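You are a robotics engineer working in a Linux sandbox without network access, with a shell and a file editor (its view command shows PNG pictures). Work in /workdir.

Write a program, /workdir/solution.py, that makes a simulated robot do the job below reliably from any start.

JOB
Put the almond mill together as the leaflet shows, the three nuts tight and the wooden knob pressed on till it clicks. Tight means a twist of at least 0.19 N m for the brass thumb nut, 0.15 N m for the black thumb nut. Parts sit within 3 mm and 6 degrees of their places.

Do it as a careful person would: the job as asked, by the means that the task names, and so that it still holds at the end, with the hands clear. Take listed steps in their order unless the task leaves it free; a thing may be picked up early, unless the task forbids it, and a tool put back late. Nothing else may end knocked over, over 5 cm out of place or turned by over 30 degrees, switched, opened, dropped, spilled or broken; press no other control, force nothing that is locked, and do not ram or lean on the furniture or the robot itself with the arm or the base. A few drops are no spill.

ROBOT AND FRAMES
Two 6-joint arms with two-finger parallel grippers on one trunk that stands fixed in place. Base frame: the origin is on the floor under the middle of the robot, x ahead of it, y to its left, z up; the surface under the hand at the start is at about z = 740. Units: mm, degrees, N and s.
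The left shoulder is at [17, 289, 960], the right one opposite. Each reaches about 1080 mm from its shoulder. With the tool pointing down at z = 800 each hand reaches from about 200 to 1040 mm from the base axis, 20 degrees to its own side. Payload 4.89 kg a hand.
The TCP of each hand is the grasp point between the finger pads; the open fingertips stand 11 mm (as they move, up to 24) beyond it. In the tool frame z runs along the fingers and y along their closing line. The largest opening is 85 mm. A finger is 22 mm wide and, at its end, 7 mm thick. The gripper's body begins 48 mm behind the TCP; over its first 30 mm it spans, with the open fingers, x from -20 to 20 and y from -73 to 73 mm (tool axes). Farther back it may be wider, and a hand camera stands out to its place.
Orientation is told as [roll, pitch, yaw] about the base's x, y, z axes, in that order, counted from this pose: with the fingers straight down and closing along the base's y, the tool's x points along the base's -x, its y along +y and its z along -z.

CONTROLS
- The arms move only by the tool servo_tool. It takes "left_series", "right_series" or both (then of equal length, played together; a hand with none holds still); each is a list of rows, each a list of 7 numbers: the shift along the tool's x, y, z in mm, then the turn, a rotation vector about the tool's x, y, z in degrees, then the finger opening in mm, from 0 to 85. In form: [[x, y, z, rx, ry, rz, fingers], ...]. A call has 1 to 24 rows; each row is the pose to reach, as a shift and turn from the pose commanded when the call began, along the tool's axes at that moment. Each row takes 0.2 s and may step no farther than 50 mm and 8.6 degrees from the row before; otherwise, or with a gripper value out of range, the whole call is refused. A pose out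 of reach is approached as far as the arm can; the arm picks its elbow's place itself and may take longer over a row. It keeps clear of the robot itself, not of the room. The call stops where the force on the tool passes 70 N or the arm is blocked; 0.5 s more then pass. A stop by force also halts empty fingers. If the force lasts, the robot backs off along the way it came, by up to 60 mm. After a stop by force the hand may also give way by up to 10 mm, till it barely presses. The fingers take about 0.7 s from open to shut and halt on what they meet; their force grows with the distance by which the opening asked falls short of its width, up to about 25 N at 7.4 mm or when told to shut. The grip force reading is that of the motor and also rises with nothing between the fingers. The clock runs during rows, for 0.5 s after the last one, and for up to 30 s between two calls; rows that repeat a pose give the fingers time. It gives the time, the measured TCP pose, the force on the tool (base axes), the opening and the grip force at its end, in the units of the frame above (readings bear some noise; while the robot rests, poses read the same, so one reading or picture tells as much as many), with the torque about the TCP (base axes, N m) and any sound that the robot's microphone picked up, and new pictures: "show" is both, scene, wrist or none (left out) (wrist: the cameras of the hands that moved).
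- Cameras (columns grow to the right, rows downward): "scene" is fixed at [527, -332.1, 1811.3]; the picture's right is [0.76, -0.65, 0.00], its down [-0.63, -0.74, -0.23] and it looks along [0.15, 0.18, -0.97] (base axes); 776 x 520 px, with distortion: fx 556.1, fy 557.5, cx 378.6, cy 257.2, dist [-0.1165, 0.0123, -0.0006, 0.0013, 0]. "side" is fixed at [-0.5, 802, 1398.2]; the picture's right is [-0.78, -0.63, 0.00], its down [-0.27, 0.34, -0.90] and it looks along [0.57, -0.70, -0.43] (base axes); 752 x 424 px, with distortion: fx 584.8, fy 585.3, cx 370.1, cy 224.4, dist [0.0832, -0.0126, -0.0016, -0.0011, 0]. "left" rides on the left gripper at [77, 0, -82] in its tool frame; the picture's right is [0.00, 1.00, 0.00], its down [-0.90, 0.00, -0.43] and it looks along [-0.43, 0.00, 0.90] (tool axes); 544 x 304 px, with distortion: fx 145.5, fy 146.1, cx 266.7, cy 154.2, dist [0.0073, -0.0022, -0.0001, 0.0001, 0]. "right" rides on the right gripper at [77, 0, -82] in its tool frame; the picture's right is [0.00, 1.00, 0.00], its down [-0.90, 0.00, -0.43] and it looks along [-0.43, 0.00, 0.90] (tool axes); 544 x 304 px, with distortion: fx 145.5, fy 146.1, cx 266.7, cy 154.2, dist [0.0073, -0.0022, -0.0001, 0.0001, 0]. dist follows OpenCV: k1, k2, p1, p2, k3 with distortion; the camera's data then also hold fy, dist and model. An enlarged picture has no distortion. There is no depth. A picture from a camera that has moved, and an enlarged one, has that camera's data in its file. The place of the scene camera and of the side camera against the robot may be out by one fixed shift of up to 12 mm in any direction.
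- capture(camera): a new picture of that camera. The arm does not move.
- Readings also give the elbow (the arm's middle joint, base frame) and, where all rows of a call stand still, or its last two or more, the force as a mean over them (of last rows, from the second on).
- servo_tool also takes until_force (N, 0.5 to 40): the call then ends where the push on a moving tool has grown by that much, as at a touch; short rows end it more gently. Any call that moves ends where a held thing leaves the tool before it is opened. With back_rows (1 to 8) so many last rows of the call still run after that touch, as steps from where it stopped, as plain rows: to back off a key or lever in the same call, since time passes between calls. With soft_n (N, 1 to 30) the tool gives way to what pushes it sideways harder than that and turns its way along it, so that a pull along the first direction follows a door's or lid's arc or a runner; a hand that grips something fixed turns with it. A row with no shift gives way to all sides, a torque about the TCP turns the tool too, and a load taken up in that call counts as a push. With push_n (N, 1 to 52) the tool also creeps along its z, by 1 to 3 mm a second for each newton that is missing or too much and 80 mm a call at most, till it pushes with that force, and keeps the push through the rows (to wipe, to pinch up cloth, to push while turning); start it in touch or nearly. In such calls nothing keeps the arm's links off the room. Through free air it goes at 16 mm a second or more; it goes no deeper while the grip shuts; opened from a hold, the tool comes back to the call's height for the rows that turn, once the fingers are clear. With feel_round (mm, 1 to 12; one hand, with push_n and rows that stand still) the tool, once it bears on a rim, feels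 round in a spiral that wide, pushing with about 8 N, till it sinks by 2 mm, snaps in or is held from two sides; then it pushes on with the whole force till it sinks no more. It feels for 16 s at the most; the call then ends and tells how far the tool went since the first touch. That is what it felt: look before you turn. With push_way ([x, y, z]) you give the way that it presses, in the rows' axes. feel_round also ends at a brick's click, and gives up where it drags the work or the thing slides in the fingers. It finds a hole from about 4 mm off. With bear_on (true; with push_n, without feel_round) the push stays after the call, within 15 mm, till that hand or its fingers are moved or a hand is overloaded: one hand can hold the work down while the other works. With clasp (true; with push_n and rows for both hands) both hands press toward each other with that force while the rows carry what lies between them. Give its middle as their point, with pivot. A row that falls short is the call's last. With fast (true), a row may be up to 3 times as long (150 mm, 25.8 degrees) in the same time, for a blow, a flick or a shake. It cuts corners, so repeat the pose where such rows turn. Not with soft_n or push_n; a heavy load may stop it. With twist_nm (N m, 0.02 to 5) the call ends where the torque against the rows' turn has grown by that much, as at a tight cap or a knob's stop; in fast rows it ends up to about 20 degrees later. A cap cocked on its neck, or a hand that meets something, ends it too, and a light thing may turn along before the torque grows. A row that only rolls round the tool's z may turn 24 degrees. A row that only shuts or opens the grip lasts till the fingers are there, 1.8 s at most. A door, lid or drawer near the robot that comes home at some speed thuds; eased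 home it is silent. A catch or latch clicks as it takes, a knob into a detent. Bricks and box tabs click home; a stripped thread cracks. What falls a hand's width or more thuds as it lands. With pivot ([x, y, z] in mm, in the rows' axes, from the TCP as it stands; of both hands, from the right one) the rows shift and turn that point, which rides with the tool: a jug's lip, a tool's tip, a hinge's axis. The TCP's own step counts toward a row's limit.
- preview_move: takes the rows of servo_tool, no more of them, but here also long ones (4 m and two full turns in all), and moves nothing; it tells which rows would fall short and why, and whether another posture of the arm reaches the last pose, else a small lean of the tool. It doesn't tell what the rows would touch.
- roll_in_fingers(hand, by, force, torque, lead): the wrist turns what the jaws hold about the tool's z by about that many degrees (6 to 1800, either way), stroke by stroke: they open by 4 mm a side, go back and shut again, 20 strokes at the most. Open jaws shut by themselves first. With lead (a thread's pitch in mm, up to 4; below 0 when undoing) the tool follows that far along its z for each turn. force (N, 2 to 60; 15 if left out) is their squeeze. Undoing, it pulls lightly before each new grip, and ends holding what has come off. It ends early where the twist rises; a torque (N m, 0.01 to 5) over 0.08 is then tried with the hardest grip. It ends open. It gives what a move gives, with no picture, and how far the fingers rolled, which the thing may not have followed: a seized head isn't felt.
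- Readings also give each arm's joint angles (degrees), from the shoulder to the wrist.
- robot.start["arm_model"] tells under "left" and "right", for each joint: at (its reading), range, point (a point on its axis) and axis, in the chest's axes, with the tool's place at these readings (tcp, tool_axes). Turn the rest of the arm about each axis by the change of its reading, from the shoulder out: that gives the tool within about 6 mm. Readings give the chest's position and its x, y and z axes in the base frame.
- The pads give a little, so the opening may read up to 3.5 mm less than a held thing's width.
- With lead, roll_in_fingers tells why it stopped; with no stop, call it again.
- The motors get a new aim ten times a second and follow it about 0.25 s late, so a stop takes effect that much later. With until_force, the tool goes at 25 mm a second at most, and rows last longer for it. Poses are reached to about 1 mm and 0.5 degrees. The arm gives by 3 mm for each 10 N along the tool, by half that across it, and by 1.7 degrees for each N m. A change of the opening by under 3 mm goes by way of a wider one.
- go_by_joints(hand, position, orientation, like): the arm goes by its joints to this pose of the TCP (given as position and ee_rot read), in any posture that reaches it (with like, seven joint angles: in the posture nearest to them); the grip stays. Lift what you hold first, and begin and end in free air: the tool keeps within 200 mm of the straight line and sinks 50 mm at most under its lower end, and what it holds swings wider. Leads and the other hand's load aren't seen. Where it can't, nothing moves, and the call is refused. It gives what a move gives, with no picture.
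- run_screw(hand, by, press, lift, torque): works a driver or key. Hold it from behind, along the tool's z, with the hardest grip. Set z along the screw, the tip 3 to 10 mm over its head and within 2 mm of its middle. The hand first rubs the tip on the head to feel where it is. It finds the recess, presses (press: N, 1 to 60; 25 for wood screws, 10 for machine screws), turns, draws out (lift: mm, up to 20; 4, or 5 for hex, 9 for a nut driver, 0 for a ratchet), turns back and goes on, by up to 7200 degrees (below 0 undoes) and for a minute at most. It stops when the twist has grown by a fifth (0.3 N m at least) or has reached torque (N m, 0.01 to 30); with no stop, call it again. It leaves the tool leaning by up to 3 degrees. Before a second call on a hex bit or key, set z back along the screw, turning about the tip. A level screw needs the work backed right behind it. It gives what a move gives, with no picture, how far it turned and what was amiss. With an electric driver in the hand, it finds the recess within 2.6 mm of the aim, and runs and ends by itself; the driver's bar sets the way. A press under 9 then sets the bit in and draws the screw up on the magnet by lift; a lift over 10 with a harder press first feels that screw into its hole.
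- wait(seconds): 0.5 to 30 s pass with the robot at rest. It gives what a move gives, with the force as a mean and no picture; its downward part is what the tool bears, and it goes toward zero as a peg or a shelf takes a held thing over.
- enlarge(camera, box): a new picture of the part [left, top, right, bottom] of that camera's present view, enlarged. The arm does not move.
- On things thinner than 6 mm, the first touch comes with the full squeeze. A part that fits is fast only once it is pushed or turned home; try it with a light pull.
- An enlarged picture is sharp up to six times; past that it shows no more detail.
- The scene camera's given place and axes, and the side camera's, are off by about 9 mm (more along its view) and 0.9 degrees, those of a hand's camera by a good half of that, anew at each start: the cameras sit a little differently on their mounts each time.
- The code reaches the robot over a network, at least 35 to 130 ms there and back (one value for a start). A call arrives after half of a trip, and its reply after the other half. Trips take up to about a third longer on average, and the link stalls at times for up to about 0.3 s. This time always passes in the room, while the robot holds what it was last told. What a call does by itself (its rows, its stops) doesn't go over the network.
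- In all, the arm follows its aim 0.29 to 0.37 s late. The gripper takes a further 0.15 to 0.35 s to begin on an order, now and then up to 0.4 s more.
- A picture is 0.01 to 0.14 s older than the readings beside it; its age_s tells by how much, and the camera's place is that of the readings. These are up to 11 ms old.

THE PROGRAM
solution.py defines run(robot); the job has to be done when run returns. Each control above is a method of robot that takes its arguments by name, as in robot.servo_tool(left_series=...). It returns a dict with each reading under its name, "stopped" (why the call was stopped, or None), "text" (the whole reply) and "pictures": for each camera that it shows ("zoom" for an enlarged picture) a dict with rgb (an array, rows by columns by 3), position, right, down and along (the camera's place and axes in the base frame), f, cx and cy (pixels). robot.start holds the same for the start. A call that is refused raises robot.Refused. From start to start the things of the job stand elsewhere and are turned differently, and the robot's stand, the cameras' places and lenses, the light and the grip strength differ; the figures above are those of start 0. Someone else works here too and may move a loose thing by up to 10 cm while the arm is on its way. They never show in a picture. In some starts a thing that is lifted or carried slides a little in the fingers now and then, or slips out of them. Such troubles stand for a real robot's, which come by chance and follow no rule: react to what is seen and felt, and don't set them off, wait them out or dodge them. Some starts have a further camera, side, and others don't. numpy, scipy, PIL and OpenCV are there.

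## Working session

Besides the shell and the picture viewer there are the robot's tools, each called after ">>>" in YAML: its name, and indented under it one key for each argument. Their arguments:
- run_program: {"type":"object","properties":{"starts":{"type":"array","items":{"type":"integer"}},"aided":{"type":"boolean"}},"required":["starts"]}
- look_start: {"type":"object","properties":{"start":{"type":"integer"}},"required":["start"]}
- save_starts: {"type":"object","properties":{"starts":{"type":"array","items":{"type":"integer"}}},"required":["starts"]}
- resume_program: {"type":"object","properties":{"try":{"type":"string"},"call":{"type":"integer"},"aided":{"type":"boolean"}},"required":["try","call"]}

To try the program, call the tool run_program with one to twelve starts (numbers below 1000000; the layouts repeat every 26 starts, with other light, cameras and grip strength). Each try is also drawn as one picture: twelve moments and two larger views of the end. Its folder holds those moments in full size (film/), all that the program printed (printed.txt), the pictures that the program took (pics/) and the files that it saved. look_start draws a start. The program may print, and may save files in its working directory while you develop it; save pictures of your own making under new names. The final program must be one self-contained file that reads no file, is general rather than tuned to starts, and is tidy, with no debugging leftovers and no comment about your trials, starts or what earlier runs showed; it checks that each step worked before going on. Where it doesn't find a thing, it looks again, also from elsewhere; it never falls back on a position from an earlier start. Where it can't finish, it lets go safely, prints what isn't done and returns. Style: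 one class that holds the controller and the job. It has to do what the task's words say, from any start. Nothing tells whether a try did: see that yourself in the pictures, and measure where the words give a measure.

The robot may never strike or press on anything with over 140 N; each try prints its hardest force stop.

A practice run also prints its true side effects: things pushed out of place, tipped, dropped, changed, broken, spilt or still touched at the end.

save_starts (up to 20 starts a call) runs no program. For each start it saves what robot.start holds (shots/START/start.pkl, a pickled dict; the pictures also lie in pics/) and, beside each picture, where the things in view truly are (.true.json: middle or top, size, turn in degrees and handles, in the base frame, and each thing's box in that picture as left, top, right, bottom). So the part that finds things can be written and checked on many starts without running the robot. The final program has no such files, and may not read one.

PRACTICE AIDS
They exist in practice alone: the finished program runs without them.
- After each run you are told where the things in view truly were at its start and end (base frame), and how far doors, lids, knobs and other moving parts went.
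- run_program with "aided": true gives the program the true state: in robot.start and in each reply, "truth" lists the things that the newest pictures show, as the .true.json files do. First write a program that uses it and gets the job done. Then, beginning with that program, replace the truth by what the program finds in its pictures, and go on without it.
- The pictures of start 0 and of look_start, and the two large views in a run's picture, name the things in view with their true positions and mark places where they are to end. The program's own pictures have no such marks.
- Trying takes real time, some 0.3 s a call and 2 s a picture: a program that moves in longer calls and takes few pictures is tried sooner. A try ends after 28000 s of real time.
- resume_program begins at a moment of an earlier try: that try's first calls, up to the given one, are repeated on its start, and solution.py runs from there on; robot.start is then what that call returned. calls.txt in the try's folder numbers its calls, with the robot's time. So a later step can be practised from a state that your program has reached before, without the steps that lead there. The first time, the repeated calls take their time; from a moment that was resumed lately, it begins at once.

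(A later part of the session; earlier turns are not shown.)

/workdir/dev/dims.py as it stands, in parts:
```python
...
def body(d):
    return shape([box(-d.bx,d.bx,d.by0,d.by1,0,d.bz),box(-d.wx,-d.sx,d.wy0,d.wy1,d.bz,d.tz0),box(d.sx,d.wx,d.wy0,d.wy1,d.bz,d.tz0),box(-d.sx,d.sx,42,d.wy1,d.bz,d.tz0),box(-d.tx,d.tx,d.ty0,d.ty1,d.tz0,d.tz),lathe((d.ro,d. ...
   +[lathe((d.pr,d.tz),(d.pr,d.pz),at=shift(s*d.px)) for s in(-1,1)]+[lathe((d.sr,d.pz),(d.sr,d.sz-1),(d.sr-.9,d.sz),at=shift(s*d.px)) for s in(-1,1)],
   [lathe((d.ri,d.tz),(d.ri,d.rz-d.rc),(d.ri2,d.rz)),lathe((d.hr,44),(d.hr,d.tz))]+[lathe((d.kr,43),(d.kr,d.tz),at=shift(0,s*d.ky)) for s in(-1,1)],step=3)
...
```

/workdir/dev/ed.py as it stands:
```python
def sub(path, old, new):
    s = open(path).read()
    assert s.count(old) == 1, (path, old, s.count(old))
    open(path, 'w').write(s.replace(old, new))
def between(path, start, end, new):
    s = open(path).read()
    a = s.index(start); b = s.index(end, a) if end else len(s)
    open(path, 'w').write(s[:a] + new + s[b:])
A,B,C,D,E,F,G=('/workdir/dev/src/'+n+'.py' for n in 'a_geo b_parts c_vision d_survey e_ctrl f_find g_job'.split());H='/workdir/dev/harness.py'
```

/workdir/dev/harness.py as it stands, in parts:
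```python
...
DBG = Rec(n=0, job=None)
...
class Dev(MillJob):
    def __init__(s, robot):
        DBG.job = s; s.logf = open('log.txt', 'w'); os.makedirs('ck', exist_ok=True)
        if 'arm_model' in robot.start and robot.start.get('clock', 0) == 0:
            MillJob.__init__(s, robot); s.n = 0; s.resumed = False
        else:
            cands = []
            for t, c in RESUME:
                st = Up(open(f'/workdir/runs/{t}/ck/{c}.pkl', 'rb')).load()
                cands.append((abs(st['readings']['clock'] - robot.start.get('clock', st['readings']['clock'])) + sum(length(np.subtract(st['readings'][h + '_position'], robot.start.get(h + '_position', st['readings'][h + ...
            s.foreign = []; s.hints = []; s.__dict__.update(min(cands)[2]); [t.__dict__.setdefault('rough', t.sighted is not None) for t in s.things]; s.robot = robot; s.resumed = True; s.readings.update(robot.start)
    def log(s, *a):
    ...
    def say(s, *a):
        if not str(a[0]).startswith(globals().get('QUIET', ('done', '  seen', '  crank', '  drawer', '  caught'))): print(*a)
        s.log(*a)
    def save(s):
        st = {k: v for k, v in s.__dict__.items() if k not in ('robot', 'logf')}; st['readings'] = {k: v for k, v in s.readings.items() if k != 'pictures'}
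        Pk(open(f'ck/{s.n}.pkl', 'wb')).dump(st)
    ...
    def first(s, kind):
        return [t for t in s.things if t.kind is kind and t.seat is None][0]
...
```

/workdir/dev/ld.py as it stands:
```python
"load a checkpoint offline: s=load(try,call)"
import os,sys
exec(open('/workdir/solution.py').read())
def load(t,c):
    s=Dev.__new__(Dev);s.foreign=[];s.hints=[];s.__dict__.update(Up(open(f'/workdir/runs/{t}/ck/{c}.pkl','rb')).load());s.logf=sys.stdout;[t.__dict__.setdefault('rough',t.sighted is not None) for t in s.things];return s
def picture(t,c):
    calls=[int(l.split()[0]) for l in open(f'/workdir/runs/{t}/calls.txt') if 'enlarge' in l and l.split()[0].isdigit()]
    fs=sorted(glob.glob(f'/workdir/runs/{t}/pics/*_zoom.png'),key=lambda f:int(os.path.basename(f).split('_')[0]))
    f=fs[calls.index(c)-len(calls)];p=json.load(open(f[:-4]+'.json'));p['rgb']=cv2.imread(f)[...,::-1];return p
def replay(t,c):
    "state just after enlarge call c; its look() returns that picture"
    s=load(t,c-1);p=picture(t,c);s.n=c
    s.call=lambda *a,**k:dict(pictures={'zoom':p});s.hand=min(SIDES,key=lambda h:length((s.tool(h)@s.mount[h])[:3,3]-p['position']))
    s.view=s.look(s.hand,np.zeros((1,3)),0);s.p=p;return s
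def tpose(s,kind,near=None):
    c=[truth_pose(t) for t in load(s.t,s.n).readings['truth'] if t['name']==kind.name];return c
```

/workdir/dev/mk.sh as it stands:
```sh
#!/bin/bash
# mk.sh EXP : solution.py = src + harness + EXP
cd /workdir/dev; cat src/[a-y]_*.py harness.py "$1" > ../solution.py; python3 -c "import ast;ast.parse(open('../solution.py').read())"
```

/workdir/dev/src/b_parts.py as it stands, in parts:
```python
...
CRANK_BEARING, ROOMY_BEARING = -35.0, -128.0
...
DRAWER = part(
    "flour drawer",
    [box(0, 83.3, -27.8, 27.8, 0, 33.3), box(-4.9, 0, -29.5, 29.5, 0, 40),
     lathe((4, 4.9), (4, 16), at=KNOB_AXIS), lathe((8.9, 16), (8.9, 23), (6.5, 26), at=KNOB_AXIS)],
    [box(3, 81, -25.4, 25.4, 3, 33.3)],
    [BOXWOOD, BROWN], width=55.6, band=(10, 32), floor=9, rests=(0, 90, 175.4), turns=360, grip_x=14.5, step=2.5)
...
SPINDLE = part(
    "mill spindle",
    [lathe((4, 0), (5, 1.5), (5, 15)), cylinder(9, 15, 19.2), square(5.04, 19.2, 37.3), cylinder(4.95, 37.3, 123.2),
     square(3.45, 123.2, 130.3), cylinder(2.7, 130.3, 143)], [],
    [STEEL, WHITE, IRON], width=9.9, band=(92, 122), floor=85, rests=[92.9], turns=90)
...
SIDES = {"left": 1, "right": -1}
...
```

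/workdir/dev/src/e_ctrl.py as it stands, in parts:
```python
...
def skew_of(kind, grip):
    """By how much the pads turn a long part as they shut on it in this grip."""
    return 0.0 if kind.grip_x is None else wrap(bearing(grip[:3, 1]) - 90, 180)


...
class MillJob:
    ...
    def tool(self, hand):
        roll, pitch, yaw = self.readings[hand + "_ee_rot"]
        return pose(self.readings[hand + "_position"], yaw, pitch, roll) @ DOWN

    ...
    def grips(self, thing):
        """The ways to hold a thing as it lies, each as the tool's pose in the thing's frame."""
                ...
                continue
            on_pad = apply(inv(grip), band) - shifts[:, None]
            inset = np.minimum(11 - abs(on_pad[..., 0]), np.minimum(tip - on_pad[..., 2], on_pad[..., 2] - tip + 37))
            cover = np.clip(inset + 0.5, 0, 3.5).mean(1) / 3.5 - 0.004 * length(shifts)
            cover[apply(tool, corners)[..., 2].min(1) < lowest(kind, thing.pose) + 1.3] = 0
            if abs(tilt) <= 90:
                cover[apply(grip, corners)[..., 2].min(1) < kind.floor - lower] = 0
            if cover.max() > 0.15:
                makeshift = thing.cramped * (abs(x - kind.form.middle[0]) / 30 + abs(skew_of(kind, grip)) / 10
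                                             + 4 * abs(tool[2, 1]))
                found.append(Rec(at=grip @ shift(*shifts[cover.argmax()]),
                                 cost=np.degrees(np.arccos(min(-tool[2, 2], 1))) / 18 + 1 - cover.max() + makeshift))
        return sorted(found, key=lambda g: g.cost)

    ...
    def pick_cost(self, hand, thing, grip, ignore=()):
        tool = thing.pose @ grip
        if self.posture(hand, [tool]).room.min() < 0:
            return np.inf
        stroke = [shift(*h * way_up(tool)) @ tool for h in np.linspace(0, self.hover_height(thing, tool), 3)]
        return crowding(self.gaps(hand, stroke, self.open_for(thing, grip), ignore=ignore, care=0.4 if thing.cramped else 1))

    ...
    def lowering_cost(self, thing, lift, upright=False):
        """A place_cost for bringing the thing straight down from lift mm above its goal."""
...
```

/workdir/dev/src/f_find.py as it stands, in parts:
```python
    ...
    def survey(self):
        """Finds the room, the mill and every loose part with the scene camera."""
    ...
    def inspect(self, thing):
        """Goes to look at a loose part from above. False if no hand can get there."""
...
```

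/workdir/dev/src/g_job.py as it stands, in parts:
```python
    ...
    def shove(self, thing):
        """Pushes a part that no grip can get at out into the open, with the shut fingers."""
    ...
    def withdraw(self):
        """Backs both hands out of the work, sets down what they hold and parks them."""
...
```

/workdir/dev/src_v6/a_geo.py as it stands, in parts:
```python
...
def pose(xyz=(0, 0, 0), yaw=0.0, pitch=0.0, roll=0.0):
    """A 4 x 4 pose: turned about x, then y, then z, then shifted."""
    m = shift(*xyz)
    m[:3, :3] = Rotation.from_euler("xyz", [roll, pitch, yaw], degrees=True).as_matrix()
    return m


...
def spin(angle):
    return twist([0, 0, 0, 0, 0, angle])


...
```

```bash
cd /workdir/dev; python3 - <<'E'
from ed import *
sub(E,'''abs(skew_of(kind, grip)) / 10
                                             + 4 * abs(tool[2, 1]))''','''abs(skew_of(kind, grip)) / 10
                                             + 4 * abs(tool[2, 1]) + abs(lower) / 30)''')
E
cat > x10.py <<'E'
RESUME=[('030_start94',152),('030_start120',76),('025_start61',45),('025_start63',188),('024_start35',208),('024_start36',216),('024_start39',210)]
MORE=1
SHOVE=False
QUIET=('zzz',)
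def run(robot):
    global STOP
    s=Dev(robot); STOP=s.stage+MORE; s.wh=[]
    try:
        s.withdraw(); s.survey()
        if SHOVE: s.inspect(s.first(DRAWER)); s.shove(s.first(DRAWER))
        s.run()
    except Exception: s.say(traceback.format_exc()[-900:])
    s.save(); print('calls',s.n,'clock',round(s.readings['clock']))
E
python3 - <<'E'
from ed import *
sub(H,"s.foreign = []; s.hints = []; s.__dict__.update(min(cands)[2]);","s.foreign = []; s.hints = []; s.__dict__.update(min(cands)[2]); [t.kind.__dict__.setdefault('leanings', []) for t in s.things];")
E
./mk.sh x10.py; grep "^15[0-3] " ../runs/030_start94/log.txt | cut -c1-120
```

```text
150 t349 <lambda>/stack/lower_onto/bring/hold_over/travel   L [689.0, -59.6, 944.5] [-0.2, 0.0, -51.6] F[-0.6, -0.1, 0.3
151 t351 withdraw/back_out/touch  {'until_force': 10} L [690.0, -59.9, 984.5] [-0.2, 0.0, -51.6] F[-0.8, 0.1, -0.2] T[0.
152 t355 withdraw/park/travel   L [270.4, 291.1, 1059.1] [0.0, 0.1, 0.1] F[-0.9, 1.0, 0.0] T[0.0, 0.0, 0.04] w0.0  
153 t355 survey/chart_bench enlarge    
```

>>> resume_program:
  try: "030_start94"
  call: 152
  aided: true

```text
start 94: the program ran to its end; ended at 951 s after 287 calls; force stops 0; side effects: none; picture: runs/031_start94/film.png
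truly, at the start (base frame, mm): mill body middle [778.0, -56.0, 821.0], turned 92.0 degrees; flour drawer middle [653.0, -139.0, 760.0], turned -179.0 degrees; bronze bush middle [784.0, 70.0, 748.0], turned 104.0 degrees; mill spindle middle [745.0, 101.0, 816.0], turned -102.0 degrees; grinding cone middle [637.0, 10.0, 751.0], turned -14.0 degrees; grinding ring middle [546.0, 127.0, 755.0], turned -78.0 degrees; mill hopper middle [679.0, -280.0, 766.0], turned 111.0 degrees; mill bridge middle [523.0, -452.0, 744.0], turned -74.0 degrees; bronze bush middle [780.0, 267.0, 748.0], turned -65.0 degrees; red collar middle [857.0, -278.0, 746.0], turned -116.0 degrees; mill crank middle [482.0, -134.0, 752.0], turned 158.0 degrees; brass thumb nut middle [832.0, -462.0, 747.0], turned 112.0 degrees; brass thumb nut middle [589.0, -464.0, 747.0], turned 167.0 degrees; black thumb nut middle [475.0, -203.0, 749.0], turned 145.0 degrees; wooden knob middle [690.0, -434.0, 759.0], turned -51.0 degrees; parts block middle [755.0, 150.0, 750.0], turned -102.0 degrees
truly, at the end (base frame, mm): mill body middle [686.0, -59.0, 821.0], turned 91.0 degrees; flour drawer middle [703.0, -58.0, 768.0], turned 91.0 degrees; bronze bush middle [686.0, -58.0, 796.0], turned 75.0 degrees; mill spindle middle [480.0, 1.0, 747.0], turned -101.0 degrees; grinding cone middle [632.0, 204.0, 751.0], turned -3.0 degrees; grinding ring middle [546.0, 127.0, 755.0], turned -78.0 degrees; mill hopper middle [679.0, -280.0, 766.0], turned 111.0 degrees; mill bridge middle [523.0, -452.0, 744.0], turned -74.0 degrees; bronze bush middle [780.0, 267.0, 748.0], turned -65.0 degrees; red collar middle [857.0, -278.0, 746.0], turned -116.0 degrees; mill crank middle [482.0, -134.0, 752.0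], turned 158.0 degrees; brass thumb nut middle [832.0, -462.0, 747.0], turned 112.0 degrees; brass thumb nut middle [589.0, -464.0, 747.0], turned 167.0 degrees; black thumb nut middle [475.0, -203.0, 749.0], turned 145.0 degrees; wooden knob middle [690.0, -434.0, 759.0], turned -51.0 degrees; parts block middle [755.0, 150.0, 750.0], turned -102.0 degrees
survey ['mill spindle'] []
  left on mill mill spindle [-2.02  0.11 13.76 -0.06 -0.16 45.12] 0.19 286 1.1590909090909092
  slid mill spindle 174 [ 2.11  0.06 -7.64  0.07 -6.61  0.01] 0.36 0.52
Trouble with the spindle: the mill spindle left the fingers
  at 229 <lambda>/stack/lower_onto/bring/fetch/free_up/set_aside/put_down/line/play/check_load
survey [] []
Trouble with the spindle: the fingers did not get hold of the mill spindle
  at 325 <lambda>/stack/lower_onto/bring/fetch/free_up/set_aside/take/close_on
survey [] []
Trouble with the spindle: no way to take the mill spindle
  at 439 <lambda>/stack/lower_onto/bring/fetch
calls 439 clock 951
```

```bash
cd /workdir/runs; grep -v "chart_bench\|  fit" 031_start94/log.txt | sed 's/<lambda>.stack.lower_onto.//; s/T\[-\?[0-9.]*, -\?[0-9.]*, -\?[0-9.]*\] w/w/' | cut -c1-200 | sed -n 5,125p
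```

```text
  left on mill mill spindle [-2.02  0.11 13.76 -0.06 -0.16 45.12] 0.19 286 1.1590909090909092
165 t392 bring/fetch/free_up/inspect/travel   L [602.9, -33.5, 905.0] [0.1, -0.1, -0.1] F[-0.1, 0.7, 0.2] w85.0  
166 t392 bring/fetch/free_up/inspect/travel   L [591.9, -30.6, 873.8] [0.1, -0.1, -0.1] F[0.4, -0.2, -0.4] w85.0  
167 t392 stack/lower_onto/bring/fetch/free_up/inspect/find_loose/look enlarge    
168 t424 >/stack/lower_onto/bring/fetch/free_up/set_aside/take/travel   L [603.0, -33.2, 839.7] [-0.5, -14.9, -5.4] F[-0.3, -1.3, -0.5] w15.2  
169 t424 ower_onto/bring/fetch/free_up/set_aside/take/find_loose/look enlarge    
170 t426 stack/lower_onto/bring/fetch/free_up/set_aside/take/close_on   L [605.2, -34.4, 813.9] [0.2, -15.1, -6.5] F[-0.8, -0.2, 0.3] w15.2  
171 t427 lower_onto/bring/fetch/free_up/set_aside/take/close_on/touch  {'until_force': 8} L [603.7, -34.2, 788.5] [0.2, -15.1, -6.5] F[-0.7, -0.2, 0.1] w15.2  
172 t429 onto/bring/fetch/free_up/set_aside/take/close_on/set_fingers   L [603.5, -34.3, 788.5] [0.2, -15.1, -6.1] F[-0.2, 0.1, 0.4] w9.5  
173 t430 bring/fetch/free_up/set_aside/take   L [603.5, -33.0, 823.1] [0.2, -15.1, -6.0] F[-0.4, -0.3, -1.3] w9.5  
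174 t430 ower_onto/bring/fetch/free_up/set_aside/take/check_hold/look enlarge    
  hold mill spindle [-0.07  0.04  0.01  0.07 -0.    0.  ] 0.36 [ 2.11  0.06 -7.64  0.07 -6.61  0.01] 0.52 T[ 64.48  -6.75 -12.02] yaw -17 tilt 60
  slid mill spindle 174 [ 2.11  0.06 -7.64  0.07 -6.61  0.01] 0.36 0.52
175 t432 ack/lower_onto/bring/fetch/free_up/set_aside/put_down/travel   L [493.3, 0.3, 807.7] [-0.2, 9.2, -0.5] F[-0.5, -0.2, -1.5] w9.5  
176 t432 _onto/bring/fetch/free_up/set_aside/put_down/check_hold/look enlarge    
  hold mill spindle [0.22 0.04 0.01 0.14 0.03 0.02] 0.52 [ 2.05  0.02 -5.3   0.03 -6.    0.01] 0.61 T[ 72.87  -0.98 -11.89] yaw -9 tilt 85
177 t433 bda>/stack/lower_onto/bring/fetch/free_up/set_aside/put_down   L [491.3, 0.2, 768.8] [0.3, 9.8, 0.2] F[-0.3, -0.2, -0.4] w9.5  
178 t434 tack/lower_onto/bring/fetch/free_up/set_aside/put_down/touch  {'until_force': 4} L [492.2, 0.4, 765.7] [0.4, 9.8, 0.2] F[-0.3, 0.5, 0.1] w9.5 stopped in row 3 (left hand): the force on the to
179 t436 to/bring/fetch/free_up/set_aside/put_down/let_go/set_fingers   L [493.7, -0.4, 765.8] [0.5, 9.3, 0.2] F[-0.2, 0.4, -0.3] w16.6  
180 t437 ack/lower_onto/bring/fetch/free_up/set_aside/put_down/let_go   L [492.5, 0.6, 816.6] [0.3, 9.5, 0.2] F[-0.6, -0.3, -0.3] w16.6  
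181 t440 >/stack/lower_onto/bring/fetch/free_up/set_aside/take/travel   L [518.4, 0.0, 813.3] [-0.2, 2.9, 0.1] F[-0.5, 0.1, 0.1] w22.6  
182 t440 ower_onto/bring/fetch/free_up/set_aside/take/find_loose/look enlarge    
183 t449 stack/lower_onto/bring/fetch/free_up/set_aside/take/close_on   L [520.6, -0.9, 790.7] [0.3, 3.0, 0.1] F[0.0, 1.0, -0.4] w22.6  
184 t451 lower_onto/bring/fetch/free_up/set_aside/take/close_on/touch  {'until_force': 8} L [521.4, -0.9, 768.1] [-0.2, 2.9, 0.1] F[-0.1, 0.0, -0.4] w22.6  
185 t452 onto/bring/fetch/free_up/set_aside/take/close_on/set_fingers   L [521.5, -0.9, 768.1] [-0.2, 2.9, 0.1] F[0.1, 0.4, -0.5] w10.1  
186 t453 bring/fetch/free_up/set_aside/take   L [521.3, -0.7, 802.4] [-0.2, 2.8, 0.1] F[1.0, 0.0, 0.1] w10.1  
187 t453 ower_onto/bring/fetch/free_up/set_aside/take/check_hold/look enlarge    
  hold mill spindle [ 0.44  0.01  0.04 -0.01  0.03  0.  ] 0.68 [ 0.68  0.02  0.71 -0.06 -0.45 -0.  ] 0.74 T[ 71.1   -0.03 -18.37] yaw -3 tilt 92
188 t454 ack/lower_onto/bring/fetch/free_up/set_aside/put_down/travel   L [518.3, -0.3, 812.8] [-0.2, 2.8, 0.1] F[-0.3, -0.6, -0.7] w10.1  
189 t454 _onto/bring/fetch/free_up/set_aside/put_down/check_hold/look enlarge    
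  hold mill spindle [ 0.03  0.02  0.04  0.01 -0.06  0.  ] 0.76 [ 0.25  0.04  0.42 -0.   -0.55  0.  ] 0.79 T[ 71.55   0.56 -18.8 ] yaw -3 tilt 92
190 t456 bda>/stack/lower_onto/bring/fetch/free_up/set_aside/put_down   L [518.4, 0.6, 776.5] [0.2, 2.8, -0.4] F[-0.4, 0.3, -1.4] w10.1  
191 t457 tack/lower_onto/bring/fetch/free_up/set_aside/put_down/touch  {'until_force': 4} L [518.6, 0.0, 767.8] [0.3, 2.8, 0.2] F[-0.3, -0.1, -0.2] w10.1 stopped in row 4 (left hand): the force on the
192 t458 to/bring/fetch/free_up/set_aside/put_down/let_go/set_fingers   L [518.7, 0.0, 767.8] [0.2, 3.3, 0.2] F[0.4, 0.2, -0.1] w15.8  
193 t460 ack/lower_onto/bring/fetch/free_up/set_aside/put_down/let_go   L [518.1, 0.7, 818.3] [0.0, 3.1, 0.2] F[-0.4, -1.2, 0.2] w15.8  
194 t462 >/stack/lower_onto/bring/fetch/free_up/set_aside/take/travel   L [517.5, -0.7, 813.9] [0.1, 3.1, 0.1] F[0.3, 0.0, 0.1] w22.2  
195 t462 ower_onto/bring/fetch/free_up/set_aside/take/find_loose/look enlarge    
196 t473 stack/lower_onto/bring/fetch/free_up/set_aside/take/close_on   L [517.7, 1.8, 790.3] [0.1, 2.6, 1.7] F[0.6, 0.1, 0.2] w22.2  
197 t474 lower_onto/bring/fetch/free_up/set_aside/take/close_on/touch  {'until_force': 8} L [517.9, 0.7, 766.6] [0.0, 3.1, 1.6] F[-0.1, 0.3, 0.0] w22.2  
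198 t476 onto/bring/fetch/free_up/set_aside/take/close_on/set_fingers   L [517.8, 0.6, 766.6] [0.0, 3.1, 1.7] F[0.3, 0.5, 0.2] w9.7  
199 t477 bring/fetch/free_up/set_aside/take   L [518.0, 1.0, 801.3] [0.1, 3.1, 1.6] F[-0.2, -0.1, -1.2] w9.7  
200 t477 ower_onto/bring/fetch/free_up/set_aside/take/check_hold/look enlarge    
  hold mill spindle [0.24 0.01 0.03 0.01 0.02 0.  ] 0.67 [ 0.53  0.02  0.58  0.03 -0.66  0.  ] 0.75 T[ 71.7    2.   -18.96] yaw 3 tilt 92
201 t478 ack/lower_onto/bring/fetch/free_up/set_aside/put_down/travel   L [518.2, -0.0, 811.7] [0.1, 3.0, 0.0] F[0.4, 0.4, -1.7] w9.7  
202 t478 _onto/bring/fetch/free_up/set_aside/put_down/check_hold/look enlarge    
  hold mill spindle [-0.01  0.03  0.04  0.06 -0.01  0.  ] 0.71 [ 0.26  0.04  0.83  0.1  -0.54  0.  ] 0.8 T[ 71.76  -0.04 -18.19] yaw 3 tilt 92
203 t479 bda>/stack/lower_onto/bring/fetch/free_up/set_aside/put_down   L [517.3, -1.4, 773.4] [-0.2, 3.1, 0.0] F[-0.2, -0.5, -1.2] w9.7  
204 t481 tack/lower_onto/bring/fetch/free_up/set_aside/put_down/touch  {'until_force': 4} L [517.2, -0.1, 766.6] [-0.2, 3.2, 0.0] F[-0.3, 0.4, -0.3] w9.7 stopped in row 3 (left hand): the force on the
205 t482 to/bring/fetch/free_up/set_aside/put_down/let_go/set_fingers   L [517.1, -0.2, 766.6] [-0.2, 3.2, 0.0] F[0.1, -0.4, -0.5] w16.3  
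206 t483 ack/lower_onto/bring/fetch/free_up/set_aside/put_down/let_go   L [517.1, -0.9, 816.8] [-0.2, 3.1, 0.0] F[-0.2, 0.1, -0.1] w16.3  
207 t486 >/stack/lower_onto/bring/fetch/free_up/set_aside/take/travel   L [517.4, -0.4, 814.4] [0.4, 2.8, 0.0] F[0.7, -0.5, 0.6] w22.0  
208 t486 ower_onto/bring/fetch/free_up/set_aside/take/find_loose/look enlarge    
209 t496 stack/lower_onto/bring/fetch/free_up/set_aside/take/close_on   L [517.6, -0.2, 789.4] [-0.2, 3.2, 1.5] F[0.4, -0.7, 0.4] w22.0  
210 t498 lower_onto/bring/fetch/free_up/set_aside/take/close_on/touch  {'until_force': 8} L [517.8, 2.2, 767.2] [-0.1, 2.7, 1.5] F[0.0, -0.2, -0.4] w22.0  
211 t499 onto/bring/fetch/free_up/set_aside/take/close_on/set_fingers   L [517.8, 2.2, 767.3] [-0.1, 2.7, 1.9] F[0.9, -0.7, 0.2] w10.0  
212 t500 bring/fetch/free_up/set_aside/take   L [517.7, 2.1, 804.0] [-0.1, 2.6, 2.0] F[-0.5, -0.6, 0.1] w10.0  
213 t500 ower_onto/bring/fetch/free_up/set_aside/take/check_hold/look enlarge    
  hold mill spindle [ 0.32 -0.02  0.02 -0.09  0.04  0.  ] 0.7 [ 0.58  0.02  1.12 -0.1  -0.38  0.  ] 0.74 T[ 70.77   2.76 -18.77] yaw -1 tilt 92
214 t502 ack/lower_onto/bring/fetch/free_up/set_aside/put_down/travel   L [518.1, 0.3, 812.2] [-0.1, 2.5, -0.2] F[-0.2, 0.2, -1.7] w10.0  
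215 t502 _onto/bring/fetch/free_up/set_aside/put_down/check_hold/look enlarge    
  hold mill spindle [ 0.04 -0.01  0.03 -0.06 -0.01  0.  ] 0.68 [ 0.77  0.09  0.69  0.   -1.35  0.  ] 0.78 T[ 71.74  -0.66 -18.85] yaw 1 tilt 92
216 t503 bda>/stack/lower_onto/bring/fetch/free_up/set_aside/put_down   L [518.9, -0.8, 776.9] [0.0, 2.7, -0.2] F[-1.3, -0.7, -0.9] w10.0  
217 t504 tack/lower_onto/bring/fetch/free_up/set_aside/put_down/touch  {'until_force': 4} L [518.6, 0.4, 767.5] [0.0, 2.8, -0.1] F[1.0, 0.0, 0.4] w10.0 stopped in row 4 (left hand): the force on the t
218 t506 to/bring/fetch/free_up/set_aside/put_down/let_go/set_fingers   L [518.6, 0.4, 767.5] [0.0, 2.9, -0.1] F[0.1, 0.3, 0.6] w15.8  
219 t507 ack/lower_onto/bring/fetch/free_up/set_aside/put_down/let_go   L [518.2, 1.2, 816.6] [0.0, 2.8, -0.1] F[0.4, -0.1, 0.3] w15.8  
220 t510 >/stack/lower_onto/bring/fetch/free_up/set_aside/take/travel   L [518.5, 0.3, 814.6] [0.0, 2.8, -0.1] F[-0.2, -0.6, -0.3] w21.7  
221 t510 ower_onto/bring/fetch/free_up/set_aside/take/find_loose/look enlarge    
222 t520 stack/lower_onto/bring/fetch/free_up/set_aside/take/close_on   L [518.3, -0.6, 788.3] [0.1, 2.9, -0.1] F[0.3, 0.0, 0.1] w21.7  
223 t522 lower_onto/bring/fetch/free_up/set_aside/take/close_on/touch  {'until_force': 8} L [517.4, -0.1, 767.8] [0.0, 2.9, -0.1] F[0.4, -0.3, 0.4] w21.7  
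224 t523 onto/bring/fetch/free_up/set_aside/take/close_on/set_fingers   L [517.3, 0.0, 767.7] [0.0, 2.9, -0.1] F[0.7, -0.3, 0.6] w10.2  
225 t524 bring/fetch/free_up/set_aside/take   L [518.3, -0.8, 803.6] [-0.1, 3.2, -0.1] F[-0.3, -0.2, -0.8] w10.2  
226 t524 ower_onto/bring/fetch/free_up/set_aside/take/check_hold/look enlarge    
  hold mill spindle [ 0.26 -0.03  0.02 -0.11  0.03  0.  ] 0.67 [ 0.54  0.01  1.08 -0.11 -0.5  -0.  ] 0.78 T[ 71.02  -0.35 -19.73] yaw -1 tilt 92
227 t525 ack/lower_onto/bring/fetch/free_up/set_aside/put_down/travel   L [516.7, 0.4, 811.8] [0.0, 2.6, -0.1] F[0.4, 0.6, -0.4] w10.2  
228 t525 _onto/bring/fetch/free_up/set_aside/put_down/check_hold/look enlarge    
  hold mill spindle [ 0.01 -0.01  0.03 -0.05 -0.03  0.  ] 0.66 [ 0.19  0.06  0.97  0.03 -0.54  0.  ] 0.76 T[ 71.71  -0.6  -18.84] yaw 4 tilt 92
229 t526 bda>/stack/lower_onto/bring/fetch/free_up/set_aside/put_down   L [517.5, -0.9, 777.3] [-0.6, 3.0, -0.1] F[0.0, 0.1, -0.1] w0.1  
  at 229 bring/fetch/free_up/set_aside/put_down/line/play/check_load
230 t527 withdraw/back_out/touch  {'until_force': 10} L [517.4, -0.9, 777.5] [-0.6, 3.0, -0.1] F[-0.2, -0.1, -0.6] w0.1 stopped in row 1 (left hand): the held thing left the tool; the commanded pose i
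231 t530 withdraw/park/travel   L [272.0, 287.8, 1057.7] [-0.3, -0.1, -0.1] F[-0.5, -0.8, 0.0] w0.1  
survey [] []
241 t557 >/stack/lower_onto/bring/fetch/free_up/set_aside/take/travel   R [516.7, -5.8, 814.1] [-0.2, 3.2, 1.5] F[1.1, -0.1, -0.1] w22.1  
242 t557 ower_onto/bring/fetch/free_up/set_aside/take/find_loose/look enlarge    
243 t568 stack/lower_onto/bring/fetch/free_up/set_aside/take/close_on   R [519.9, -3.2, 788.4] [0.1, 2.5, 1.5] F[1.0, -0.7, 0.4] w22.1  
244 t569 lower_onto/bring/fetch/free_up/set_aside/take/close_on/touch  {'until_force': 8} R [518.3, -0.7, 767.8] [0.0, 3.0, 1.0] F[0.4, 0.0, -0.4] w22.1  
245 t571 onto/bring/fetch/free_up/set_aside/take/close_on/set_fingers   R [518.4, -0.8, 767.9] [0.0, 3.0, 1.0] F[0.5, -0.1, 0.6] w10.1  
246 t572 bring/fetch/free_up/set_aside/take   R [518.6, -1.8, 803.9] [0.0, 3.0, 1.0] F[-0.9, 0.3, -0.6] w10.1  
247 t572 ower_onto/bring/fetch/free_up/set_aside/take/check_hold/look enlarge    
  hold mill spindle [-0.11  0.02  0.03  0.01 -0.01  0.  ] 0.74 [-0.04  0.06  1.04 -0.01 -0.66  0.  ] 0.83 T[ 72.26   0.7  -19.26] yaw 1 tilt 92
248 t573 ack/lower_onto/bring/fetch/free_up/set_aside/put_down/travel   R [516.8, 0.7, 812.2] [0.0, 2.9, 0.3] F[0.2, 0.5, -0.3] w10.1  
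249 t573 _onto/bring/fetch/free_up/set_aside/put_down/check_hold/look enlarge    
  hold mill spindle [-0.02  0.02  0.03  0.01 -0.02  0.  ] 0.76 [ 0.04  0.07  1.27 -0.02 -0.51  0.  ] 0.85 T[ 71.93   0.85 -19.31] yaw 1 tilt 92
250 t574 bda>/stack/lower_onto/bring/fetch/free_up/set_aside/put_down   R [516.7, -0.7, 776.2] [0.0, 3.2, -0.1] F[0.0, -0.1, -0.7] w10.1  
251 t576 tack/lower_onto/bring/fetch/free_up/set_aside/put_down/touch  {'until_force': 4} R [519.0, -0.2, 767.9] [-0.1, 3.2, -0.2] F[-0.6, -0.3, 0.7] w10.1 stopped in row 4 (right hand): the force on 
252 t577 to/bring/fetch/free_up/set_aside/put_down/let_go/set_fingers   R [518.2, -0.4, 767.9] [-0.1, 3.2, -0.2] F[-0.2, 0.2, 0.5] w16.0  
253 t578 ack/lower_onto/bring/fetch/free_up/set_aside/put_down/let_go   R [517.8, -0.8, 817.5] [0.1, 2.9, -0.1] F[0.2, 0.9, 0.5] w16.0  
254 t582 >/stack/lower_onto/bring/fetch/free_up/set_aside/take/travel   R [517.5, 0.4, 814.3] [0.1, 3.0, -0.1] F[0.2, -0.3, -0.1] w21.9  
255 t582 ower_onto/bring/fetch/free_up/set_aside/take/find_loose/look enlarge    
256 t592 stack/lower_onto/bring/fetch/free_up/set_aside/take/close_on   R [519.5, -3.7, 789.5] [0.1, 3.0, -0.6] F[-0.9, -0.3, -0.1] w21.9  
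257 t594 lower_onto/bring/fetch/free_up/set_aside/take/close_on/touch  {'until_force': 8} R [517.5, -2.5, 766.8] [0.0, 3.0, -0.6] F[-0.3, 0.4, 0.4] w21.9  
258 t595 onto/bring/fetch/free_up/set_aside/take/close_on/set_fingers   R [517.5, -2.5, 766.9] [0.0, 3.0, -0.6] F[0.2, 0.1, 0.0] w9.7  
259 t597 bring/fetch/free_up/set_aside/take   R [517.5, -2.7, 803.4] [0.0, 2.9, -0.6] F[-0.5, -0.1, -1.4] w9.7  
260 t597 ower_onto/bring/fetch/free_up/set_aside/take/check_hold/look enlarge    
  hold mill spindle [0.49 0.01 0.03 0.05 0.04 0.  ] 0.78 [ 0.67 -0.04  1.3  -0.05 -0.59 -0.  ] 0.85 T[ 70.55  -0.43 -18.58] yaw 2 tilt 92
261 t598 ack/lower_onto/bring/fetch/free_up/set_aside/put_down/travel   R [517.9, 0.7, 812.2] [0.0, 2.8, -0.1] F[-0.7, -0.4, -1.2] w9.7  
262 t598 _onto/bring/fetch/free_up/set_aside/put_down/check_hold/look enlarge    
  hold mill spindle [0.07 0.01 0.03 0.04 0.02 0.  ] 0.74 [ 0.22 -0.03  0.95 -0.01 -0.79 -0.  ] 0.84 T[ 71.63   0.11 -19.26] yaw 0 tilt 92
263 t599 bda>/stack/lower_onto/bring/fetch/free_up/set_aside/put_down   R [517.5, 0.8, 775.7] [0.1, 2.8, -0.1] F[0.5, 0.1, -0.9] w9.7  
264 t600 tack/lower_onto/bring/fetch/free_up/set_aside/put_down/touch  {'until_force': 4} R [517.2, -0.2, 767.0] [0.1, 2.9, -0.1] F[0.6, -0.2, 0.3] w9.7 stopped in row 4 (right hand): the force on the
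265 t602 to/bring/fetch/free_up/set_aside/put_down/let_go/set_fingers   R [517.2, -0.2, 767.0] [0.1, 2.9, 0.4] F[-0.8, 1.1, -0.2] w15.9  
266 t603 ack/lower_onto/bring/fetch/free_up/set_aside/put_down/let_go   R [518.1, -1.0, 817.3] [0.1, 2.9, 0.4] F[0.0, 0.4, -0.2] w15.9  
267 t606 >/stack/lower_onto/bring/fetch/free_up/set_aside/take/travel   R [516.5, -0.3, 813.7] [0.1, 2.9, -0.1] F[0.4, -0.3, 0.5] w21.9  
268 t606 ower_onto/bring/fetch/free_up/set_aside/take/find_loose/look enlarge    
269 t619 stack/lower_onto/bring/fetch/free_up/set_aside/take/close_on   R [518.3, -1.9, 789.8] [0.0, 3.0, -0.1] F[0.4, 0.8, 0.1] w21.9  
270 t620 lower_onto/bring/fetch/free_up/set_aside/take/close_on/touch  {'until_force': 8} R [516.9, -3.3, 767.2] [0.0, 3.1, -0.1] F[0.5, 0.0, 0.5] w21.9  
271 t622 onto/bring/fetch/free_up/set_aside/take/close_on/set_fingers   R [517.0, -3.3, 767.4] [0.0, 3.1, -0.2] F[-0.7, -0.5, 1.3] w9.6  
272 t623 bring/fetch/free_up/set_aside/take   R [516.7, -2.4, 803.3] [0.0, 3.0, -0.1] F[-0.1, 0.2, -1.6] w9.6  
273 t623 ower_onto/bring/fetch/free_up/set_aside/take/check_hold/look enlarge    
  hold mill spindle [ 0.23  0.01  0.02 -0.05  0.15 -0.  ] 0.75 [ 0.22  0.08  0.94 -0.08 -0.37 -0.  ] 0.82 T[ 70.72   0.21 -18.97] yaw 1 tilt 92
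274 t624 ack/lower_onto/bring/fetch/free_up/set_aside/put_down/travel   R [517.1, -1.3, 812.5] [0.0, 3.0, -0.1] F[0.2, -0.3, 0.4] w9.6  
275 t624 _onto/bring/fetch/free_up/set_aside/put_down/check_hold/look enlarge    
```

View /workdir/runs/031_start94/film.png

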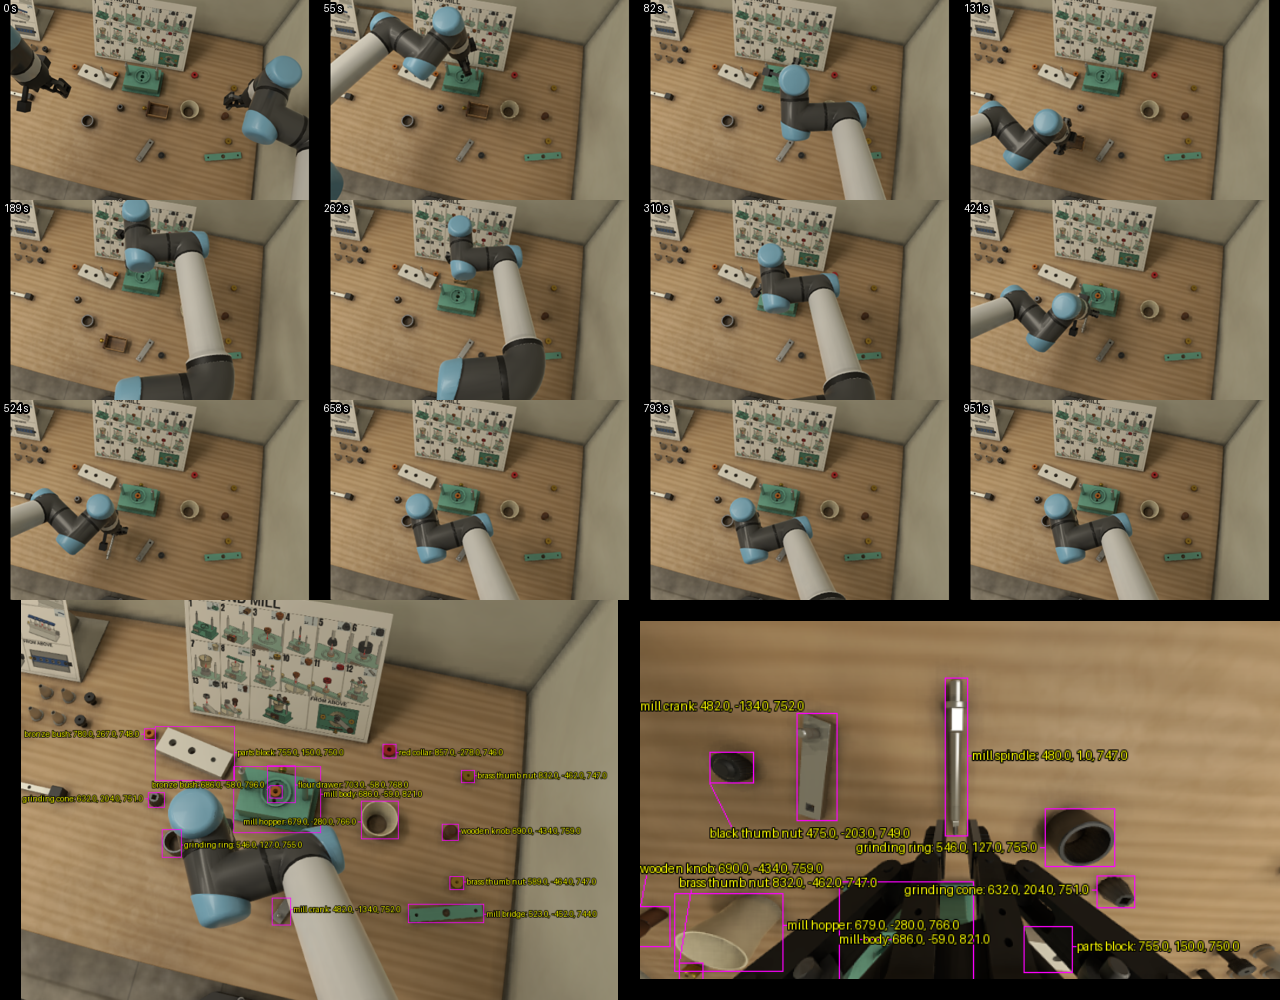

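```bash
cd /workdir/dev; export OMP_NUM_THREADS=1; cat > t12.py <<'E'
exec(open('/workdir/dev/ld.py').read())
s=load('031_start94',240);DBG.job=None
s=load('031_start94',242)
d=s.first(SPINDLE);print(d.pose[:3,3],d.pose[:3,2],d.rough,d.cramped)
seat=pose((0,0,49.5),ROOMY_BEARING);goals=[s.body.pose@seat@spin(a) for a in range(0,360,90)]
pc=s.lowering_cost(d,40)
for g in s.grips(d):
    T=d.pose@g.at
    print(round(g.cost,2),T[:3,2],T[:3,0],[round(s.pick_cost(h,d,g.at),1) for h in SIDES],[[round(pc(h,a,g.at),1) for a in goals] for h in SIDES],round(np.degrees(np.arccos(-g.at[2,2]))))
E
python3 t12.py
```

```text
[409.59  -5.26 751.26] [ 1.    0.02 -0.05] False False
0.59 [-0.05 -0.   -1.  ] [-1.   -0.02  0.05] [np.float64(2.2), np.float64(2.2)] [[inf, inf, inf, inf], [inf, inf, inf, inf]] 90
0.59 [-0.05 -0.   -1.  ] [ 1.    0.02 -0.05] [np.float64(2.4), np.float64(2.5)] [[inf, inf, inf, inf], [inf, inf, inf, inf]] 90
1.27 [ 0.21  0.   -0.98] [-0.98 -0.02 -0.21] [np.float64(1.8), np.float64(1.8)] [[inf, inf, inf, inf], [inf, inf, inf, inf]] 105
1.27 [ 0.21  0.   -0.98] [0.98 0.02 0.21] [np.float64(1.9), np.float64(1.9)] [[inf, inf, inf, inf], [inf, inf, inf, inf]] 105
1.69 [-0.31 -0.01 -0.95] [-0.95 -0.02  0.31] [np.float64(1.7), np.float64(1.7)] [[inf, inf, inf, inf], [inf, inf, inf, inf]] 75
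1.69 [-0.31 -0.01 -0.95] [ 0.95  0.02 -0.31] [np.float64(2.0), np.float64(2.0)] [[inf, inf, inf, inf], [inf, inf, inf, inf]] 75
2.31 [ 0.46  0.01 -0.89] [-0.89 -0.02 -0.46] [np.float64(1.8), np.float64(1.8)] [[inf, inf, inf, inf], [inf, inf, inf, inf]] 120
2.31 [ 0.46  0.01 -0.89] [0.89 0.02 0.46] [np.float64(1.9), np.float64(2.0)] [[inf, inf, inf, inf], [inf, inf, inf, inf]] 120
3.16 [ 0.67  0.02 -0.74] [-0.74 -0.02 -0.67] [np.float64(1.7), np.float64(1.7)] [[inf, inf, inf, inf], [inf, inf, inf, inf]] 135
3.16 [ 0.67  0.02 -0.74] [0.74 0.02 0.67] [np.float64(1.8), np.float64(1.8)] [[inf, inf, inf, inf], [inf, inf, inf, inf]] 135
3.99 [ 0.84  0.02 -0.54] [-0.54 -0.01 -0.84] [inf, inf] [[inf, inf, inf, inf], [inf, inf, inf, inf]] 150
3.99 [ 0.84  0.02 -0.54] [0.54 0.01 0.84] [np.float64(1.8), np.float64(1.9)] [[inf, inf, inf, inf], [inf, inf, inf, inf]] 150
```

```bash
cd /workdir/dev; cat x8.py; echo; cat x9.py
```

```text
RESUME=[]
def run(robot):
    s=Dev(robot); rng=np.random.default_rng(int(abs(robot.start['left_position'][0]*10)))
    try:
        s.withdraw(); s.survey(); s.strangers=[t for t in s.strangers if t.pose[1,3]>300]
        for thing in [t for t in s.things if t.seat is None and t.kind is not BLOCK]:
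            try:
                home=thing.pose; spots=s.free_spots(thing)
                mid=apply(home,thing.kind.form.middle)
                spot=spots[0] if thing.kind is SPINDLE or mid[0]>860 or mid[1]<-480 or s.from_edge(mid)<110 else np.r_[mid[:2],740]
                plan=None
                for _ in range(3):
                    plan=s.plan(thing,[raised(thing.pose,150)],lambda *a:0.)
                    if plan is None or s.take(thing,plan): break
                if plan is None or not s.load[plan.hand]: print('skip',thing.kind.name); continue
                h=plan.hand
                for _ in range(30):
                    a=rng.uniform(0,360); tilt=rng.uniform(10,55); height=rng.uniform(60,150)
                    at=shift(*spot+height*UP)@spin(a)@pose(pitch=tilt)@spin(-a)@shift(*-thing.pose[:3,3])@thing.pose
                    tool=s.holding(h,at)
                    if s.gaps(h,[tool],85,thing).min()>12: break
                s.travel(h,tool)
                s.load[h]=thing.held=None; s.opening[h]=min(85,thing.gripped+25)
                d=unit(np.array([650,-100,0])-spot*[1,1,0])
                s.play(h,[shift(*d*k*7+3*k*UP)@s.tool(h) for k in range(1,6)])
                s.line(h,raised(s.tool(h),30)); s.call('wait',seconds=1.5); s.call('capture',camera='scene')
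                c=[t for t in s.readings['truth'] if t['name']==thing.kind.name]
                t=min(c,key=lambda t:length(t['centre'][:2]-spot[:2])) if c else None
                print(thing.kind.name,round(tilt),round(height),t and (np.round(t['centre']-spot),t['tilt']))
                thing.pose=shift(*t['centre'][:2],740)@shift(*-thing.kind.form.middle*[1,1,0]) if t else shift(0,0,0)
                thing.margin=12
            except (Trouble,robot.Refused) as e:
                print('T',thing.kind.name,e)
                s.withdraw()
        s.withdraw(); print('survey from',s.n+1); s.chart_bench('scene'); s.save(); truth=s.readings['truth']
        s.call('capture',camera='scene'); truth=s.readings['truth']; pickle.dump(truth,open('truth.pkl','wb'))
        for t in truth:
            if t['name'] in KINDS and t['name'] not in ('leaflet','mill body','parts block') and t['centre'][2]>700:
                try:
                    c=np.array(t['centre']); top=t['foot_top_z'][1]
                    def cost(ch): return crowding(s.gaps(ch[0],[ch[1]],45)-5)+length((ch[1]-s.tool(ch[0]))[:3,3])/300+abs(ch[2])/20
                    h,tool,_=cheapest([(h,pointing([c[0],c[1],top+58],y,tl),tl) for h in SIDES for y in range(0,360,45) for tl in (0,25)],cost,'no look')
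                    s.park(s.other(h)); s.travel(h,tool,45); r=max(t['size'])/2
                    s.look(h,c+lattice([-r,r],[-r,r],[0]),14); s.log('closeup',s.n,t)
                except (Trouble,robot.Refused) as e: print('T',t['name'],e)
        s.withdraw()
    except Exception: s.say(traceback.format_exc()[-900:])
    s.save(); print('calls',s.n)

RESUME=[]
P_DROP=0.45
class Drop(Dev):
    carrying=False; dropped=()
    def hold_over(s,hand,seat,lift):
        s.carrying=s.stage not in s.dropped and s.rng.random()<P_DROP; s.dropped=(*s.dropped,s.stage)
        try: MillJob.hold_over(s,hand,seat,lift)
        finally: s.carrying=False
    def play(s,hand,poses,**o):
        if not (s.carrying and s.load[hand] and len(poses)>2): return MillJob.play(s,hand,poses,**o)
        s.carrying=False; th=s.load[hand]; k=int(s.rng.integers(0,len(poses)-2)); poses=poses[:k+3]
        if k>15: MillJob.play(s,hand,poses[:k-10]); poses=poses[k-10:]; k=10
        rows=[[*untwist(inv(s.tool(hand))@p).tolist(),0 if i<k else min(85,th.gripped+16)] for i,p in enumerate(poses)]
        s.call('servo_tool',**{hand+'_series':rows}); at=inv(s.body.pose)@th.pose; s.opening[hand]=rows[-1][6]
        s.load[hand]=th.held=None; s.things=[t for t in s.things if t is not th]; s.exits[hand]=[s.tool(hand)[:3,3]+40*UP]
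        s.call('wait',seconds=1); s.call('capture',camera='scene')
        print('DROP',th.kind.name,s.n,'from',at[:3,3].round(),[(apply(inv(s.body.pose),t['centre']).round(),t['tilt']) for t in s.readings['truth'] if t['name']==th.kind.name])
        raise Trouble('test')
def run(robot):
    s=Drop(robot); s.rng=np.random.default_rng(int(abs(robot.start['left_position'][0]*10)))
    try: s.run()
    except Exception: s.say(traceback.format_exc()[-900:])
    s.save(); print('calls',s.n,'clock',round(s.readings['clock']))
```

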